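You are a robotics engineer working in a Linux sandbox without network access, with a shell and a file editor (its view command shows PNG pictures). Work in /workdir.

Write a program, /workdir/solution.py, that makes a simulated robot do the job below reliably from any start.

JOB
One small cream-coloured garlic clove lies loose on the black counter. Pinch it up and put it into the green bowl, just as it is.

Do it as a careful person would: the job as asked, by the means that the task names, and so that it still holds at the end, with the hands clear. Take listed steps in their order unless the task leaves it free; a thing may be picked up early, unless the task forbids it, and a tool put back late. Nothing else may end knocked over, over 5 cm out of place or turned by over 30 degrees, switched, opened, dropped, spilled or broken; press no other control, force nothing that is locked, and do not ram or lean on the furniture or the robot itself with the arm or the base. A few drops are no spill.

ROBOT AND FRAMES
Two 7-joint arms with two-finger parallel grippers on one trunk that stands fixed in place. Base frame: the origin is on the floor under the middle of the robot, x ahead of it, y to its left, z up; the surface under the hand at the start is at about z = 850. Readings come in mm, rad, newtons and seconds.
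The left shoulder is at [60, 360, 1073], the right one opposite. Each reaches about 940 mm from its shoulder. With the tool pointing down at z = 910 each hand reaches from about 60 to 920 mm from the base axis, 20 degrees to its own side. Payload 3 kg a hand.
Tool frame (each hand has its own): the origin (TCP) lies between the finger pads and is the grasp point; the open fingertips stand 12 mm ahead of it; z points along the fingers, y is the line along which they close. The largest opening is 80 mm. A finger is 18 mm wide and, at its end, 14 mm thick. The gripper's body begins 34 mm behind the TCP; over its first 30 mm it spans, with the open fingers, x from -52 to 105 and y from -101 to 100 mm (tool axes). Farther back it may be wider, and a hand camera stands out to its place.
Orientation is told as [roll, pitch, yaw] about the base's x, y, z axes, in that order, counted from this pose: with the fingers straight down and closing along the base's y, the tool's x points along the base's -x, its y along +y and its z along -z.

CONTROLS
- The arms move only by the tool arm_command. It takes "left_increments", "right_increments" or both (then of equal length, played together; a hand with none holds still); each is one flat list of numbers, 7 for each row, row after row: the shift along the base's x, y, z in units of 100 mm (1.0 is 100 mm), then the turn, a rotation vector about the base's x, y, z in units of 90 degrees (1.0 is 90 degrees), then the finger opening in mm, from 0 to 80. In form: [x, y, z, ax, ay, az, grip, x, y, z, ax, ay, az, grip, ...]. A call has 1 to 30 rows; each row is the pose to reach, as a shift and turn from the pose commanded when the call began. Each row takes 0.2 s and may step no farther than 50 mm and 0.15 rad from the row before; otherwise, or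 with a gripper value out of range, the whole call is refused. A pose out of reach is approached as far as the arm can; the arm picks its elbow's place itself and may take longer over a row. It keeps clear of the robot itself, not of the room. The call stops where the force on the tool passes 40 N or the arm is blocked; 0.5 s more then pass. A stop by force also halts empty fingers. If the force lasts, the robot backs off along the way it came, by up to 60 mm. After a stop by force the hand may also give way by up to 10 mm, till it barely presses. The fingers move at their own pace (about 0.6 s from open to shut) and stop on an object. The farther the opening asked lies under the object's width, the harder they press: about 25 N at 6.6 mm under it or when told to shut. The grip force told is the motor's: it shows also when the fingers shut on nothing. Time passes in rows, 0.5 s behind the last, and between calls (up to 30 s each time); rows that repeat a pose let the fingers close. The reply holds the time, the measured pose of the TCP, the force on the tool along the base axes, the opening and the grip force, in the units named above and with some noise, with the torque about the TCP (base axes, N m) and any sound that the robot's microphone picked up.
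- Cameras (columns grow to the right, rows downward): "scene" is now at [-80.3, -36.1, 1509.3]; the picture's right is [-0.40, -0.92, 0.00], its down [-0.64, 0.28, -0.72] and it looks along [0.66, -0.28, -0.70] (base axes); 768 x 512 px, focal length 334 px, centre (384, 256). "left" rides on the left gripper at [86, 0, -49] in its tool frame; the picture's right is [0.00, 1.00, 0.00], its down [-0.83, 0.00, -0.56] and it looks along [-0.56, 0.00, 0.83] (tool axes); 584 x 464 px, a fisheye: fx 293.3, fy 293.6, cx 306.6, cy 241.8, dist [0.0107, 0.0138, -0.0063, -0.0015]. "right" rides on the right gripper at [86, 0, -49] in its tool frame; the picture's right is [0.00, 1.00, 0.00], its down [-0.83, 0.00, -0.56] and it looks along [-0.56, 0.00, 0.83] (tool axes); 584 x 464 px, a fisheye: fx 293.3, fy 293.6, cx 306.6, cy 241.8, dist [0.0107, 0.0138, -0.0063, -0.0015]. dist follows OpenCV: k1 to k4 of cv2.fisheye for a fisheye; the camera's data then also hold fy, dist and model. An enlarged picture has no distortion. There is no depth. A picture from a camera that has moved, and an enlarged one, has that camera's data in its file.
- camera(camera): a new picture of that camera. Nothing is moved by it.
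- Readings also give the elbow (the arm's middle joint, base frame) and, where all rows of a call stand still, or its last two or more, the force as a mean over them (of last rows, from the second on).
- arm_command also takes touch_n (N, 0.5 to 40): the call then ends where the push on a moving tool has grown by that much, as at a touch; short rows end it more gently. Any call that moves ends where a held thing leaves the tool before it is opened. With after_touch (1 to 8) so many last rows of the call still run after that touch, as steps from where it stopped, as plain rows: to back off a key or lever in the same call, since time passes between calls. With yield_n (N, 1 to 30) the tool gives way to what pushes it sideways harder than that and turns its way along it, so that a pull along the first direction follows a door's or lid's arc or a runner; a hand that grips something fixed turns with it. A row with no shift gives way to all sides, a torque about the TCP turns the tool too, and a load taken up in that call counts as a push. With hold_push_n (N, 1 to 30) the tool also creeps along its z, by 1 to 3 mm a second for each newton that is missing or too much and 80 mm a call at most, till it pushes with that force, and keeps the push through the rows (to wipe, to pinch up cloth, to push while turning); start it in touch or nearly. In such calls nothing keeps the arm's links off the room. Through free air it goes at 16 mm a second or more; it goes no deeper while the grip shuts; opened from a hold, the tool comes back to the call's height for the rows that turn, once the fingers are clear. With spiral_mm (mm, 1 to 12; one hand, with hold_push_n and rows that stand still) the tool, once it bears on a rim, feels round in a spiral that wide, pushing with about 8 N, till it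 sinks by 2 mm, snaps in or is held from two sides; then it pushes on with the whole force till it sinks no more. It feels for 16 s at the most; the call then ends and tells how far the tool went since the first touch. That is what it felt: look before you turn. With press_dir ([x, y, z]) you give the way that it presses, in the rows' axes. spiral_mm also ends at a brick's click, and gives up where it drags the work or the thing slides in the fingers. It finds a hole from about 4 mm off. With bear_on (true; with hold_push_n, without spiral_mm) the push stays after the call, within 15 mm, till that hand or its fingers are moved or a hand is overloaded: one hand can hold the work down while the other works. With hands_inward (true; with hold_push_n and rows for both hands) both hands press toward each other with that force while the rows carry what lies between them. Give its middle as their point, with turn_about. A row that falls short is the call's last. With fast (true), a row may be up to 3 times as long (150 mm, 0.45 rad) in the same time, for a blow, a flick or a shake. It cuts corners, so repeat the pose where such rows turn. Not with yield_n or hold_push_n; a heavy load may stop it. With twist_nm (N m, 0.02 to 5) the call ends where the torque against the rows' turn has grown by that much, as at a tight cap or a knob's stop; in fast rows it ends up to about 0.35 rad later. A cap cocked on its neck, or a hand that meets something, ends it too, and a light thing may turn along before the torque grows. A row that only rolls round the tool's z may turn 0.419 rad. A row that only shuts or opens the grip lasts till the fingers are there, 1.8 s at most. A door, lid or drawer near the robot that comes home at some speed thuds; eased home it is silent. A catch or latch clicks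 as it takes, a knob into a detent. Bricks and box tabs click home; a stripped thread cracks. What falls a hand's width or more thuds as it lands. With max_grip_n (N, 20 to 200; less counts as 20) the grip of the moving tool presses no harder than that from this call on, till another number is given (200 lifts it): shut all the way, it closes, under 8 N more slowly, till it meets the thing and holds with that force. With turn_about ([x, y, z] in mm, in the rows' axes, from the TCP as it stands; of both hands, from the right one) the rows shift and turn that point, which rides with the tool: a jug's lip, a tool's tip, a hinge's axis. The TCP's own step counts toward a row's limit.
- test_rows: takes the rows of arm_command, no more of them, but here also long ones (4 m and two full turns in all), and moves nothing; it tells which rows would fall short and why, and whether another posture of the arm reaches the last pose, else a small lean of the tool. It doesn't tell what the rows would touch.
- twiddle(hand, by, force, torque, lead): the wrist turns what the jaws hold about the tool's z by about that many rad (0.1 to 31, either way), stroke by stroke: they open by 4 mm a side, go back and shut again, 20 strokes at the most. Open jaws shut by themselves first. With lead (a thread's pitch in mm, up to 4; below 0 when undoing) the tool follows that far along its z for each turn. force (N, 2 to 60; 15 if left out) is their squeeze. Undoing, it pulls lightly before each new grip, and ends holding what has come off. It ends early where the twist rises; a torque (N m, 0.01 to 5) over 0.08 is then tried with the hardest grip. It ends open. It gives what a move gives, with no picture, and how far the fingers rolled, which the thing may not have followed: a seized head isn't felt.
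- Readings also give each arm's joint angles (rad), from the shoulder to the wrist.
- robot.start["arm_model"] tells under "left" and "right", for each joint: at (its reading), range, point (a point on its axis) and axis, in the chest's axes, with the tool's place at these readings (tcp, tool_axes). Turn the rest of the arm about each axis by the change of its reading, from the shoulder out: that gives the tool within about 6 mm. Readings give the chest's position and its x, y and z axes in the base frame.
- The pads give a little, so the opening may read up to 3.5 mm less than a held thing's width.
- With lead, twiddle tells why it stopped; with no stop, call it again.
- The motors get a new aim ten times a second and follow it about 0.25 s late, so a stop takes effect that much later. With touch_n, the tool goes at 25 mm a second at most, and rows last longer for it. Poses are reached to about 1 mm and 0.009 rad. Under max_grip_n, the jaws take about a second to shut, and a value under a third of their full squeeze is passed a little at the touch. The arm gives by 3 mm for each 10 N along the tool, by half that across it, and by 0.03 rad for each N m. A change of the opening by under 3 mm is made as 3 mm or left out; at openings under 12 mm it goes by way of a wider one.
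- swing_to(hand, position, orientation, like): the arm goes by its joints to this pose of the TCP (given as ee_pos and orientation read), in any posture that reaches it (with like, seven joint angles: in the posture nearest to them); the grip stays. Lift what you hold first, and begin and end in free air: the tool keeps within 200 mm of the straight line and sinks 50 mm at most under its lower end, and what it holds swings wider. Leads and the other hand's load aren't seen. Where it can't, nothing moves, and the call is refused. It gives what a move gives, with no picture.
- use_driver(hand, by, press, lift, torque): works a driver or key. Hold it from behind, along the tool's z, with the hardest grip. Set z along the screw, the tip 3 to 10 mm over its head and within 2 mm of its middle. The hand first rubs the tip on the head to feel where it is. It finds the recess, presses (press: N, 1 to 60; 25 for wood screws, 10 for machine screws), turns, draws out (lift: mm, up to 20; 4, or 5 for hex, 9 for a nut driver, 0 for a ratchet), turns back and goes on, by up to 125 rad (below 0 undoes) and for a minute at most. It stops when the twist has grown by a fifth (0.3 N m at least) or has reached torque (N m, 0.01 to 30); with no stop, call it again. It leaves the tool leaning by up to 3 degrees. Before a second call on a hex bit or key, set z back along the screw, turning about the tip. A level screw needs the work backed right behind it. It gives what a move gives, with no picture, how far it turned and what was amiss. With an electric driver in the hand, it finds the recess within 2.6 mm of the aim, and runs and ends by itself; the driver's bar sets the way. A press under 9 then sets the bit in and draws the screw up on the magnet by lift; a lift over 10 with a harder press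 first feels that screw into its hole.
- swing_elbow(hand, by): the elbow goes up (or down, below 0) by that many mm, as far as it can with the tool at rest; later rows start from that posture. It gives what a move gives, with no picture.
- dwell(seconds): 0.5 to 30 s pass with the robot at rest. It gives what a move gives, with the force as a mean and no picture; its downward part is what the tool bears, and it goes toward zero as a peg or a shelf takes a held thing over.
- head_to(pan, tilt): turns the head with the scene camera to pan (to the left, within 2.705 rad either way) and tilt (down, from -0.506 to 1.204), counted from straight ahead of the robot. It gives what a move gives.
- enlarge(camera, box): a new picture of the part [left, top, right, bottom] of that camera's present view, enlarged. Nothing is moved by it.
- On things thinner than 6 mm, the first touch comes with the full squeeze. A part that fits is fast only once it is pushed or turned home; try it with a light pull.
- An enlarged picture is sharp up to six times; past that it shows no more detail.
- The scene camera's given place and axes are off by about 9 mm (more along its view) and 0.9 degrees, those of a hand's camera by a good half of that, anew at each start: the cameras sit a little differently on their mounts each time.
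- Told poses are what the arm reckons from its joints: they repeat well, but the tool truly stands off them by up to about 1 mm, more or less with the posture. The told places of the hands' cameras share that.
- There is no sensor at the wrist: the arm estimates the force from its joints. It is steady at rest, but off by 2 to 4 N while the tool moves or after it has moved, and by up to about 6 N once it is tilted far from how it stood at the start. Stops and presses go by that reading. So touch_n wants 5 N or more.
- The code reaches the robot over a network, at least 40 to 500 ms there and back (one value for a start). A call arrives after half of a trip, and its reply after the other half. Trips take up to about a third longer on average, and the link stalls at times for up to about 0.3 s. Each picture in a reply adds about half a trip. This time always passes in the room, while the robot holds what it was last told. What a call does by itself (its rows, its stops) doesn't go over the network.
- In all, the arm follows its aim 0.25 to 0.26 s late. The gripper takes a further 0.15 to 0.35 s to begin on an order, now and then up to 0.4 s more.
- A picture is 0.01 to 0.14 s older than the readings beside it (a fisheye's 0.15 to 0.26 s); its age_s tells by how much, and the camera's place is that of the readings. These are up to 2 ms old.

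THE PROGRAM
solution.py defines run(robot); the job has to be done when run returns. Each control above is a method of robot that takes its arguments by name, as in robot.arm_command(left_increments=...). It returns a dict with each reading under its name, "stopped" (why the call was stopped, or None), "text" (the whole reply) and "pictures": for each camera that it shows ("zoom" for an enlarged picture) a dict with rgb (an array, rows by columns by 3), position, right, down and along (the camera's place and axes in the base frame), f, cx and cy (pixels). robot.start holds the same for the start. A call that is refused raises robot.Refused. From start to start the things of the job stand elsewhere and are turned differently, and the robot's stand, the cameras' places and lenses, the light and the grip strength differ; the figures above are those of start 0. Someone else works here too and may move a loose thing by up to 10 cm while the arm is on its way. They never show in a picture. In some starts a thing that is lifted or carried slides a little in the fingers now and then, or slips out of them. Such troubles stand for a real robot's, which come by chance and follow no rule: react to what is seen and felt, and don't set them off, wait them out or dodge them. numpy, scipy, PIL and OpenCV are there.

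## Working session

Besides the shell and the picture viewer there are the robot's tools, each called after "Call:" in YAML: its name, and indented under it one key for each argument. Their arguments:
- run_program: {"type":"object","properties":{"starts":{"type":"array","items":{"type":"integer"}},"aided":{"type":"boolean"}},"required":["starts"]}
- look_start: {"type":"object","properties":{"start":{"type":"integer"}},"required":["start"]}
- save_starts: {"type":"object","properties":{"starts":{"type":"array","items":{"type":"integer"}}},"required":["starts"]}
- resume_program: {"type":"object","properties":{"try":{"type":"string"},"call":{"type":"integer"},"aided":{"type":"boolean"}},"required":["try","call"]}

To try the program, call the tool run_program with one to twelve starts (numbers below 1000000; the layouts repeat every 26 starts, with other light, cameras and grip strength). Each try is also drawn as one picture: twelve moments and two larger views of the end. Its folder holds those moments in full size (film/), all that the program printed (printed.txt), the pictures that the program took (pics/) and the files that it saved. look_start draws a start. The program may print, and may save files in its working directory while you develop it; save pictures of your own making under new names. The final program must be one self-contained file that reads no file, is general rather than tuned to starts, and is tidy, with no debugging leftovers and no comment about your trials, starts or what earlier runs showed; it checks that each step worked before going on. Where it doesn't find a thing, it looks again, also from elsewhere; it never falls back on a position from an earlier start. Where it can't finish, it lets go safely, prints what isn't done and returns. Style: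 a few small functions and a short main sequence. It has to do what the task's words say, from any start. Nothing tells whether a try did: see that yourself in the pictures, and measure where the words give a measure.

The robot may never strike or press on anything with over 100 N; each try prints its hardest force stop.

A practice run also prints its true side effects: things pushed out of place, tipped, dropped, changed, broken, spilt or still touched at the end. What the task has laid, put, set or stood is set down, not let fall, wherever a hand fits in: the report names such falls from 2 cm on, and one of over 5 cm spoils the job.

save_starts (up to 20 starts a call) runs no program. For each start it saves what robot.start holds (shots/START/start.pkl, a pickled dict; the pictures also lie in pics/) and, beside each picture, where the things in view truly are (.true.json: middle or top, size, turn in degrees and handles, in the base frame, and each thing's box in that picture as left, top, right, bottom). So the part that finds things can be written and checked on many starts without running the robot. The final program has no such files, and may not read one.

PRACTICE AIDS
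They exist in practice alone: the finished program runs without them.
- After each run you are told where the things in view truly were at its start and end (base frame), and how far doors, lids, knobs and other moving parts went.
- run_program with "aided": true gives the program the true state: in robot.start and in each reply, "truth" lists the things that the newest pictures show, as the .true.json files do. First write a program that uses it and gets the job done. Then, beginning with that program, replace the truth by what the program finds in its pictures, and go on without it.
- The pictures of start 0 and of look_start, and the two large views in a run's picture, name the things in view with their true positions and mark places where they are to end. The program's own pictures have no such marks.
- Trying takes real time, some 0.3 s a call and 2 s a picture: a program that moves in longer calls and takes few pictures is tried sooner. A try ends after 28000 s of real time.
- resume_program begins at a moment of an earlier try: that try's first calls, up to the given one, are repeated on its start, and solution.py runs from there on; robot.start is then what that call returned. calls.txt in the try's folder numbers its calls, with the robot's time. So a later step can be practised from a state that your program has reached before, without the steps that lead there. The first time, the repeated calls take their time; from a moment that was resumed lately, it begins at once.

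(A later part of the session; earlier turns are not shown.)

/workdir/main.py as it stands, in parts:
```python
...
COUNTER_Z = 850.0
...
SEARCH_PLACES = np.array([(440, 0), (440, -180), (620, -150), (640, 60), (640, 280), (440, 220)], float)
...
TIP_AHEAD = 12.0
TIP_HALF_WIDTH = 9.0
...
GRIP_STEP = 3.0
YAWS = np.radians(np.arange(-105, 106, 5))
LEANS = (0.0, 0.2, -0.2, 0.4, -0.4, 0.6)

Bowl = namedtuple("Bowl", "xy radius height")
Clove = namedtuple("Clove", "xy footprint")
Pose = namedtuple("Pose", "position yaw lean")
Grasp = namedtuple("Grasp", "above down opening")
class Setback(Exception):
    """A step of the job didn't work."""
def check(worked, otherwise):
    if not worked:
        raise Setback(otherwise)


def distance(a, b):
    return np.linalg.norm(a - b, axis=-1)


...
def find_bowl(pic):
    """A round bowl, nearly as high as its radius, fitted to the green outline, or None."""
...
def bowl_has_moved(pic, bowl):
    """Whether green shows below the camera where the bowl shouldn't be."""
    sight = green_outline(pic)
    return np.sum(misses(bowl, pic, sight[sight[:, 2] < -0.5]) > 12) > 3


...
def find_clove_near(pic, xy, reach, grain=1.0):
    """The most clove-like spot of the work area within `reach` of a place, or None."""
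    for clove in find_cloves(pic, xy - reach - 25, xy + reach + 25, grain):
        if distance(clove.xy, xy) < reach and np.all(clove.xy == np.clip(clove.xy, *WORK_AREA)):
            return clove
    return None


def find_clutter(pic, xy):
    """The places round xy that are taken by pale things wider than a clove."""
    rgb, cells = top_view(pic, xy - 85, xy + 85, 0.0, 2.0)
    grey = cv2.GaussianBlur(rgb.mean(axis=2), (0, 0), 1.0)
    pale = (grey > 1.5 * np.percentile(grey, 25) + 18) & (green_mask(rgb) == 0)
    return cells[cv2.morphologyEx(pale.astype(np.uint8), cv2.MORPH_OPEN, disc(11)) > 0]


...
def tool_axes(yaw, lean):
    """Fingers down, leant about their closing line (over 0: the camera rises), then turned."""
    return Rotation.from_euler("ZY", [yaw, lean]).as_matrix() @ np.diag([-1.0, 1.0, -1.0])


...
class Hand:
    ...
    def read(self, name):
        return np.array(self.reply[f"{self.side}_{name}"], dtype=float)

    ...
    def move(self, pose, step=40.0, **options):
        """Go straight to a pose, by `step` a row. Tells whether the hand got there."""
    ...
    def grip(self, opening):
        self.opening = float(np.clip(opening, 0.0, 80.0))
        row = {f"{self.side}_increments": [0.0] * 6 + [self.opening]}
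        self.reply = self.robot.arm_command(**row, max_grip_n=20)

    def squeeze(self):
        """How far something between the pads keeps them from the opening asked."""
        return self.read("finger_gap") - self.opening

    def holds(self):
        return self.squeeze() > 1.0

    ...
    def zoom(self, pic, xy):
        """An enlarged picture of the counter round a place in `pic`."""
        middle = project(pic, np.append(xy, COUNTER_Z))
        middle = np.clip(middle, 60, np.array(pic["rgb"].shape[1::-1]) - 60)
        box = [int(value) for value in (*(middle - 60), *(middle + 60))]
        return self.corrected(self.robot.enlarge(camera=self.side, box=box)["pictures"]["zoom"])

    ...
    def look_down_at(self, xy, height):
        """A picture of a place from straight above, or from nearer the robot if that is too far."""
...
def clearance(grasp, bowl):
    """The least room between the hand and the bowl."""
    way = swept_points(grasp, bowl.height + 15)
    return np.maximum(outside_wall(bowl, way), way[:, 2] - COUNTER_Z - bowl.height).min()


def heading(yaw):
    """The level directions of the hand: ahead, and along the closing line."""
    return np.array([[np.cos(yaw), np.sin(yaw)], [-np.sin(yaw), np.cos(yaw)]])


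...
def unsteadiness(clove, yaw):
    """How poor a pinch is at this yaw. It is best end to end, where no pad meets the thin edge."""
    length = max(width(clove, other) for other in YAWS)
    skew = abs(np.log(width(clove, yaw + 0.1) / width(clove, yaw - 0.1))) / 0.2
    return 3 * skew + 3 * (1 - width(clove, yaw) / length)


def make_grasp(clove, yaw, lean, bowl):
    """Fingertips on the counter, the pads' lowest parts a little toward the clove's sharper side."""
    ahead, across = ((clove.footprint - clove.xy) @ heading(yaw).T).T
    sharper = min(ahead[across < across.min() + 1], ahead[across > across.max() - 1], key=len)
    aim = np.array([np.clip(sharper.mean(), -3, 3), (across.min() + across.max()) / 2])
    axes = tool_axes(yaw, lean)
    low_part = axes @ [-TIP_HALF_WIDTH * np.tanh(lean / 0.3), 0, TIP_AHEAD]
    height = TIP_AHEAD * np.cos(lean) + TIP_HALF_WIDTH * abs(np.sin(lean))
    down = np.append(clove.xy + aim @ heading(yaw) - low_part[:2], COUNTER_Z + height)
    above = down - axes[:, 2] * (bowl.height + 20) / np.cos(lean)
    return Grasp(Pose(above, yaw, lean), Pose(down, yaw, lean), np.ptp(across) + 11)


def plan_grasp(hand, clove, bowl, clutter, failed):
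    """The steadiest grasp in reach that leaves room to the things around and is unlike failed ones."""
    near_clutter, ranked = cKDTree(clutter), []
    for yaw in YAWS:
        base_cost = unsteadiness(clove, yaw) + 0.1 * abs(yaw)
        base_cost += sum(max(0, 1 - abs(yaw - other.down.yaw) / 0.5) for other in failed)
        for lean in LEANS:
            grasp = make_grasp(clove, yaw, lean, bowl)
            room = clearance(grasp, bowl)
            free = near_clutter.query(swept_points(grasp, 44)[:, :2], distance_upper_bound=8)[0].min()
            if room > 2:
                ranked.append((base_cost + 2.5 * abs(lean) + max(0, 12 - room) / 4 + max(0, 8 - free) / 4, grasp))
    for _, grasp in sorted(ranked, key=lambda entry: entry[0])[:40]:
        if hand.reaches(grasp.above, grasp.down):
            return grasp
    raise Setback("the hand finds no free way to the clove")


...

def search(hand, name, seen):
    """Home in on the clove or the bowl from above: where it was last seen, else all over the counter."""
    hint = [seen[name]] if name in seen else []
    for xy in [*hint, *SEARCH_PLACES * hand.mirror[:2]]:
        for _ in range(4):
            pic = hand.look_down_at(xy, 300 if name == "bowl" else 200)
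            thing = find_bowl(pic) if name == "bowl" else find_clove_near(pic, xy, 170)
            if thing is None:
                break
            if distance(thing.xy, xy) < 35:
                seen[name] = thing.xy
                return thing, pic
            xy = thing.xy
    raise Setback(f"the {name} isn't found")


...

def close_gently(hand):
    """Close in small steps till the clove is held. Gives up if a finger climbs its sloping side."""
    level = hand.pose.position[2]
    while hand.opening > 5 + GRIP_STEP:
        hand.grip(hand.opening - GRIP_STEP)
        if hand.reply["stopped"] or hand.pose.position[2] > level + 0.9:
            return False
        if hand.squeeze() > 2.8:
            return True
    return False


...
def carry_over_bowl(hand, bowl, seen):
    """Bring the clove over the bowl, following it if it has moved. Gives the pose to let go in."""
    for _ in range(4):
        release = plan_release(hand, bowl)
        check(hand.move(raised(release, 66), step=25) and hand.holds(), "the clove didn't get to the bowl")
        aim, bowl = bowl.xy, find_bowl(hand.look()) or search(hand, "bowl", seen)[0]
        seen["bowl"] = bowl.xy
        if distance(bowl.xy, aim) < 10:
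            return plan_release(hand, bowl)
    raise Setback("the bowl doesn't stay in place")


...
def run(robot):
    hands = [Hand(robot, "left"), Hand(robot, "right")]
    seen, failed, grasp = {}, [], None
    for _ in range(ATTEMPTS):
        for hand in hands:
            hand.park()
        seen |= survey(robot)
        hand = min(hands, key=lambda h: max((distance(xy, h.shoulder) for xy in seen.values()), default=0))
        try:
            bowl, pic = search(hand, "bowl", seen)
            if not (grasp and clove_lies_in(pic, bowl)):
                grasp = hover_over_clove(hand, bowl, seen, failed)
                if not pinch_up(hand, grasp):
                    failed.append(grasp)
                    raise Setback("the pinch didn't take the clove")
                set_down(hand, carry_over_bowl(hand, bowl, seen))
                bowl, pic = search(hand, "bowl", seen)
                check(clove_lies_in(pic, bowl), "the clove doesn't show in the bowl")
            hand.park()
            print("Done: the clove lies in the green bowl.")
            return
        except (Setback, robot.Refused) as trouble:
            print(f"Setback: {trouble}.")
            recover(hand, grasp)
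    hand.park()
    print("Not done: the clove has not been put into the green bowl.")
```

```bash
cd /workdir && python3 - <<'E'
s=open('main.py').read()
def rep(a,b,n=1):
    global s
    assert s.count(a)==n,(a,s.count(a))
    s=s.replace(a,b)
def block(start,end,new):
    global s
    i=s.index(start); j=s.index(end,i) if end else len(s)
    s=s[:i]+new+s[j:]
rep("YAWS = np.radians(np.arange(-105, 106, 5))","YAWS = np.radians(np.arange(-150, 151, 5))")
block('def make_grasp(','def plan_grasp(','''def make_grasp(clove, yaw, lean, bowl):
    """Fingertips on the counter, the pads' lowest parts a little toward the clove's sharper side.

    The opening lets the pads meet the clove at the end of a closing step, where they are slowest.
    """
    ahead, across = ((clove.footprint - clove.xy) @ heading(yaw).T).T
    sharper = min(ahead[across < across.min() + 1], ahead[across > across.max() - 1], key=len)
    aim = np.array([np.clip(sharper.mean(), -3, 3), (across.min() + across.max()) / 2])
    axes = tool_axes(yaw, lean)
    low_part = axes @ [-0.8 * TIP_HALF_WIDTH * np.tanh(lean / 0.3), 0, TIP_AHEAD]
    height = TIP_AHEAD * np.cos(lean) + TIP_HALF_WIDTH * abs(np.sin(lean))
    down = np.append(clove.xy + aim @ heading(yaw) - low_part[:2], COUNTER_Z + height)
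    above = down - axes[:, 2] * (bowl.height + 20) / np.cos(lean)
    return Grasp(Pose(above, yaw, lean), Pose(down, yaw, lean), np.ptp(across) + 4 * GRIP_STEP)


''')
block('def search(','def close_gently(','''def search(hand, name, seen, look, hints=()):
    """Home in on a thing from above: where it was last seen, at the hints, then all over the counter."""
    last_seen = [seen[name]] if name in seen else []
    for xy in [*last_seen, *hints, *SEARCH_PLACES * hand.mirror[:2]]:
        for _ in range(4):
            thing, pic = look(xy)
            if thing is None:
                break
            seen[name] = thing.xy
            if distance(thing.xy, xy) < 20:
                return thing, pic
            xy = thing.xy
    raise Setback(f"the {name} isn't found")


def locate_bowl(hand, seen):
    def look(xy):
        pic = hand.look_down_at(xy, 300)
        return find_bowl(pic), pic

    return search(hand, "bowl", seen, look)


def locate_clove(hand, bowl, seen):
    """Look from far enough outside the bowl that its rim hides nothing."""
    def look(xy):
        outward = max(1.0, (bowl.radius + 50) / (distance(xy, bowl.xy) + 1))
        pic = hand.look_down_at(bowl.xy + (xy - bowl.xy) * outward, 200)
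        return find_clove_near(pic, xy, 170), pic

    round_bowl = bowl.xy + bowl.radius * np.array([(0, 1), (1, 0), (0, -1), (-1, 0)])
    return search(hand, "clove", seen, look, round_bowl)


def hover_over_clove(hand, bowl, seen, failed):
    """Choose a grasp, go above it and make sure that nothing has moved meanwhile."""
    clove, pic = locate_clove(hand, bowl, seen)
    clove = find_clove_near(hand.zoom(pic, clove.xy), clove.xy, 10, grain=0.25) or clove
    check(not bowl_has_moved(pic, bowl), "the bowl has moved")
    grasp = plan_grasp(hand, clove, bowl, find_clutter(pic, clove.xy), failed)
    hand.opening = grasp.opening
    check(hand.move(grasp.above), "the hand didn't get above the clove")
    pic = hand.look()
    check(not bowl_has_moved(pic, bowl), "the bowl has moved")
    check(find_clove_near(pic, clove.xy, 6), "the clove has moved")
    return grasp


''')
rep('hand.squeeze() > 2.8','hand.squeeze() > 2.4')
rep('search(hand, "bowl", seen)[0]','locate_bowl(hand, seen)[0]')
rep('bowl, pic = search(hand, "bowl", seen)','bowl, pic = locate_bowl(hand, seen)',2)
open('main.py','w').write(s)
E
cat > t10.py <<'E'
import pickle, numpy as np, main as M, time
from main import *
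K=pickle.load(open('runs/018_start28/keep.pkl','rb'))
c=[r for n,a,r in K if n=='plan_grasp' ]
a=[a for n,a,r in K if n=='plan_grasp'][0]
clove=Clove(**a[0])
print(' '.join(f"{np.degrees(y):.0f}:{unsteadiness(clove,y):.2f}" for y in YAWS if -91<np.degrees(y)<91))
class H:
    def reaches(s,*p): return True
for D in (65,75,85,95,110,130,160):
    row=[]
    for b in range(-180,180,30):
        bowl=Bowl(clove.xy+D*np.array([np.cos(np.radians(b)),np.sin(np.radians(b))]),76,68)
        try:
            t=time.time(); g=plan_grasp(H(),clove,bowl,np.empty((0,2)),[]); row.append(f"{np.degrees(g.down.yaw):4.0f}/{np.degrees(g.down.lean):3.0f}/{clearance(g,bowl):2.0f}")
        except Setback: row.append('     -     ')
    print(f'{D:3d}',' '.join(row), round(time.time()-t,1))
E
python3 t10.py
```

```text
-90:0.28 -85:0.16 -80:0.38 -75:0.69 -70:1.02 -65:1.40 -60:1.81 -55:2.09 -50:1.99 -45:1.64 -40:1.55 -35:1.79 -30:2.07 -25:2.31 -20:2.51 -15:2.56 -10:2.57 -5:2.58 0:1.97 5:3.75 10:3.71 15:3.21 20:2.79 25:2.44 30:2.10 35:1.72 40:1.34 45:1.09 50:0.92 55:0.68 60:0.45 65:0.27 70:0.11 75:0.05 80:0.19 85:0.35 90:0.28
 65      -           -           -           -           -           -           -           -           -           -           -           -      0.3
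 75    0/ 34/ 5      -           -        95/ 34/ 5  105/ 34/ 2      -           -      -140/ 34/ 5 -120/ 34/ 5      -       -45/ 34/ 3  -40/ 34/ 5 0.3
 85    0/ 34/15   40/ 34/ 8   70/ 34/11   95/ 34/15  100/ 34/11  140/ 34/ 8 -150/ 34/ 4 -135/ 34/13 -110/ 34/11  -85/ 34/ 9  -65/ 34/12  -40/ 34/14 0.3
 95    0/ 23/15   50/ 34/14   70/ 23/11   95/ 23/15   95/ 34/17  140/ 34/18 -150/ 34/13 -120/ 34/13 -110/ 23/11 -105/ 34/18  -80/ 34/14  -40/ 23/14 0.3
110    0/ 23/30   70/ 34/12   75/ 23/25   75/ 23/25   95/ 23/20  110/ 34/13 -140/ 34/15 -120/ 23/16 -105/ 23/23 -105/ 23/23  -85/ 23/14  -40/ 23/29 0.3
130   40/ 23/14   70/ 23/17   75/ 23/45  -85/-11/11  -95/-11/12  -75/-23/11   45/-23/13   65/-11/11   75/-23/18   75/-23/17  -85/ 23/33  -70/ 23/16 0.4
160 -140/  0/14 -110/  0/17 -105/  0/28 -105/  0/30  -85/  0/32  -80/-11/13   45/  0/11   70/  0/17   75/  0/27   75/  0/26   95/  0/25  -70/  0/12 0.3
```

```bash
cd /workdir && python3 - <<'E'
s=open('main.py').read()
def rep(a,b,n=1):
    global s
    assert s.count(a)==n,(a,s.count(a))
    s=s.replace(a,b)
def block(start,end,new):
    global s
    i=s.index(start); j=s.index(end,i) if end else len(s)
    s=s[:i]+new+s[j:]
rep("LEANS = (0.0, 0.2, -0.2, 0.4, -0.4, 0.6)","LEANS = (0.0, 0.2, -0.2, 0.4, -0.4, 0.6, 0.8)")
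block('def locate_clove(','def hover_over_clove(','''def locate_clove(hand, bowl, seen):
    """The nearer a place is to the bowl, the farther out the camera stands, to see under the rim."""
    def look(xy):
        outward = max(1.0, 2 * (bowl.radius + 30) / (distance(xy, bowl.xy) + 1) - 1)
        pic = hand.look_down_at(bowl.xy + (xy - bowl.xy) * outward, 200)
        return find_clove_near(pic, xy, 170), pic

    round_bowl = bowl.xy + bowl.radius * np.array([(0, 1), (1, 0), (0, -1), (-1, 0)])
    return search(hand, "clove", seen, look, round_bowl)


''')
open('main.py','w').write(s)
E
python3 t10.py | tail -7
cat > stress1.py <<'E'


# ================= STRESS: drop the clove beside the bowl =================
import random
ATTEMPTS = 14
_carry = carry_over_bowl
_left = [4]
_rnd = []
def carry_over_bowl(hand, bowl, seen):
    if not _rnd: _rnd.append(random.Random(int(hand.robot.start['left_ee_pos'][0] * 10 + hand.robot.start['right_ee_pos'][1] * 7) + SEED))
    rnd = _rnd[0]
    if _left[0] == 0: return _carry(hand, bowl, seen)
    _left[0] -= 1
    for _ in range(30):
        b, D = rnd.uniform(-np.pi, np.pi), rnd.uniform(88, 105)
        xy = bowl.xy + D * np.array([np.cos(b), np.sin(b)])
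        pose = Pose(np.append(xy, 945.0), rnd.uniform(-1.3, 1.3), 0.0)
        if 380 < xy[0] < 740 and hand.reaches(pose): break
    hand.move(pose._replace(position=np.append(xy, 952.0)), step=25)
    print(f"Setback (planted): drop at bearing {np.degrees(b) + 180:.0f} D {D:.0f} hold {hand.holds()}")
    hand.grip(hand.opening + 15); hand.robot.dwell(seconds=1)
    raise Setback("planted")
E
cat > dev2.py <<'E'

_plan = plan_grasp
def plan_grasp(hand, clove, bowl, clutter, failed):
    d = bowl.xy - clove.xy
    t = [t for t in hand.reply.get('truth', []) if 'garlic' in t['name']]
    print(f"      plan_grasp for {clove.xy} area {len(clove.footprint)} D {np.linalg.norm(d):.0f} bearing {np.degrees(np.arctan2(d[1], d[0])):.0f} truth {[(x['centre'], x['yaw'], x['tilt']) for x in t][:1]}")
    return _plan(hand, clove, bowl, clutter, failed)
E
(cat main.py stress1.py; echo SEED=1; cat dev.py dev2.py) > solution.py; python3 -c "import solution"
```

```text
 65    0/ 46/ 3      -           -        90/ 46/ 5      -           -           -      -145/ 46/ 3 -120/ 46/ 4      -       -60/ 46/ 2  -30/ 46/ 4 0.4
 75    0/ 46/13   35/ 46/ 7   65/ 46/ 9   95/ 46/13  100/ 46/ 7  145/ 46/ 7 -150/ 46/ 2 -140/ 46/11 -120/ 46/14  -90/ 46/ 8  -60/ 46/12  -35/ 46/12 0.4
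 85    0/ 34/15   45/ 46/13   70/ 34/11   95/ 34/15   95/ 46/14  140/ 46/15 -150/ 46/12 -135/ 34/13 -110/ 34/11 -105/ 46/15  -75/ 46/14  -40/ 34/14 0.4
 95    0/ 23/15   65/ 46/12   70/ 23/11   95/ 23/15   95/ 34/17  140/ 34/18 -140/ 46/13 -120/ 34/13 -110/ 23/11 -105/ 34/18  -80/ 34/14  -40/ 23/14 0.4
110    0/ 23/30   70/ 34/12   75/ 23/25   75/ 23/25   95/ 23/20  100/ 46/12 -140/ 34/15 -120/ 23/16 -105/ 23/23 -105/ 23/23  -85/ 23/14  -40/ 23/29 0.4
130   40/ 23/14   70/ 23/17   75/ 23/45  -85/-11/11  -95/-11/12  -75/-23/11   45/-23/13   65/-11/11   75/-23/18   75/-23/17  -85/ 23/33  -70/ 23/16 0.4
160 -140/  0/14 -110/  0/17 -105/  0/28 -105/  0/30  -85/  0/32  -80/-11/13   45/  0/11   70/  0/17   75/  0/27   75/  0/26   95/  0/25  -70/  0/12 0.4
```

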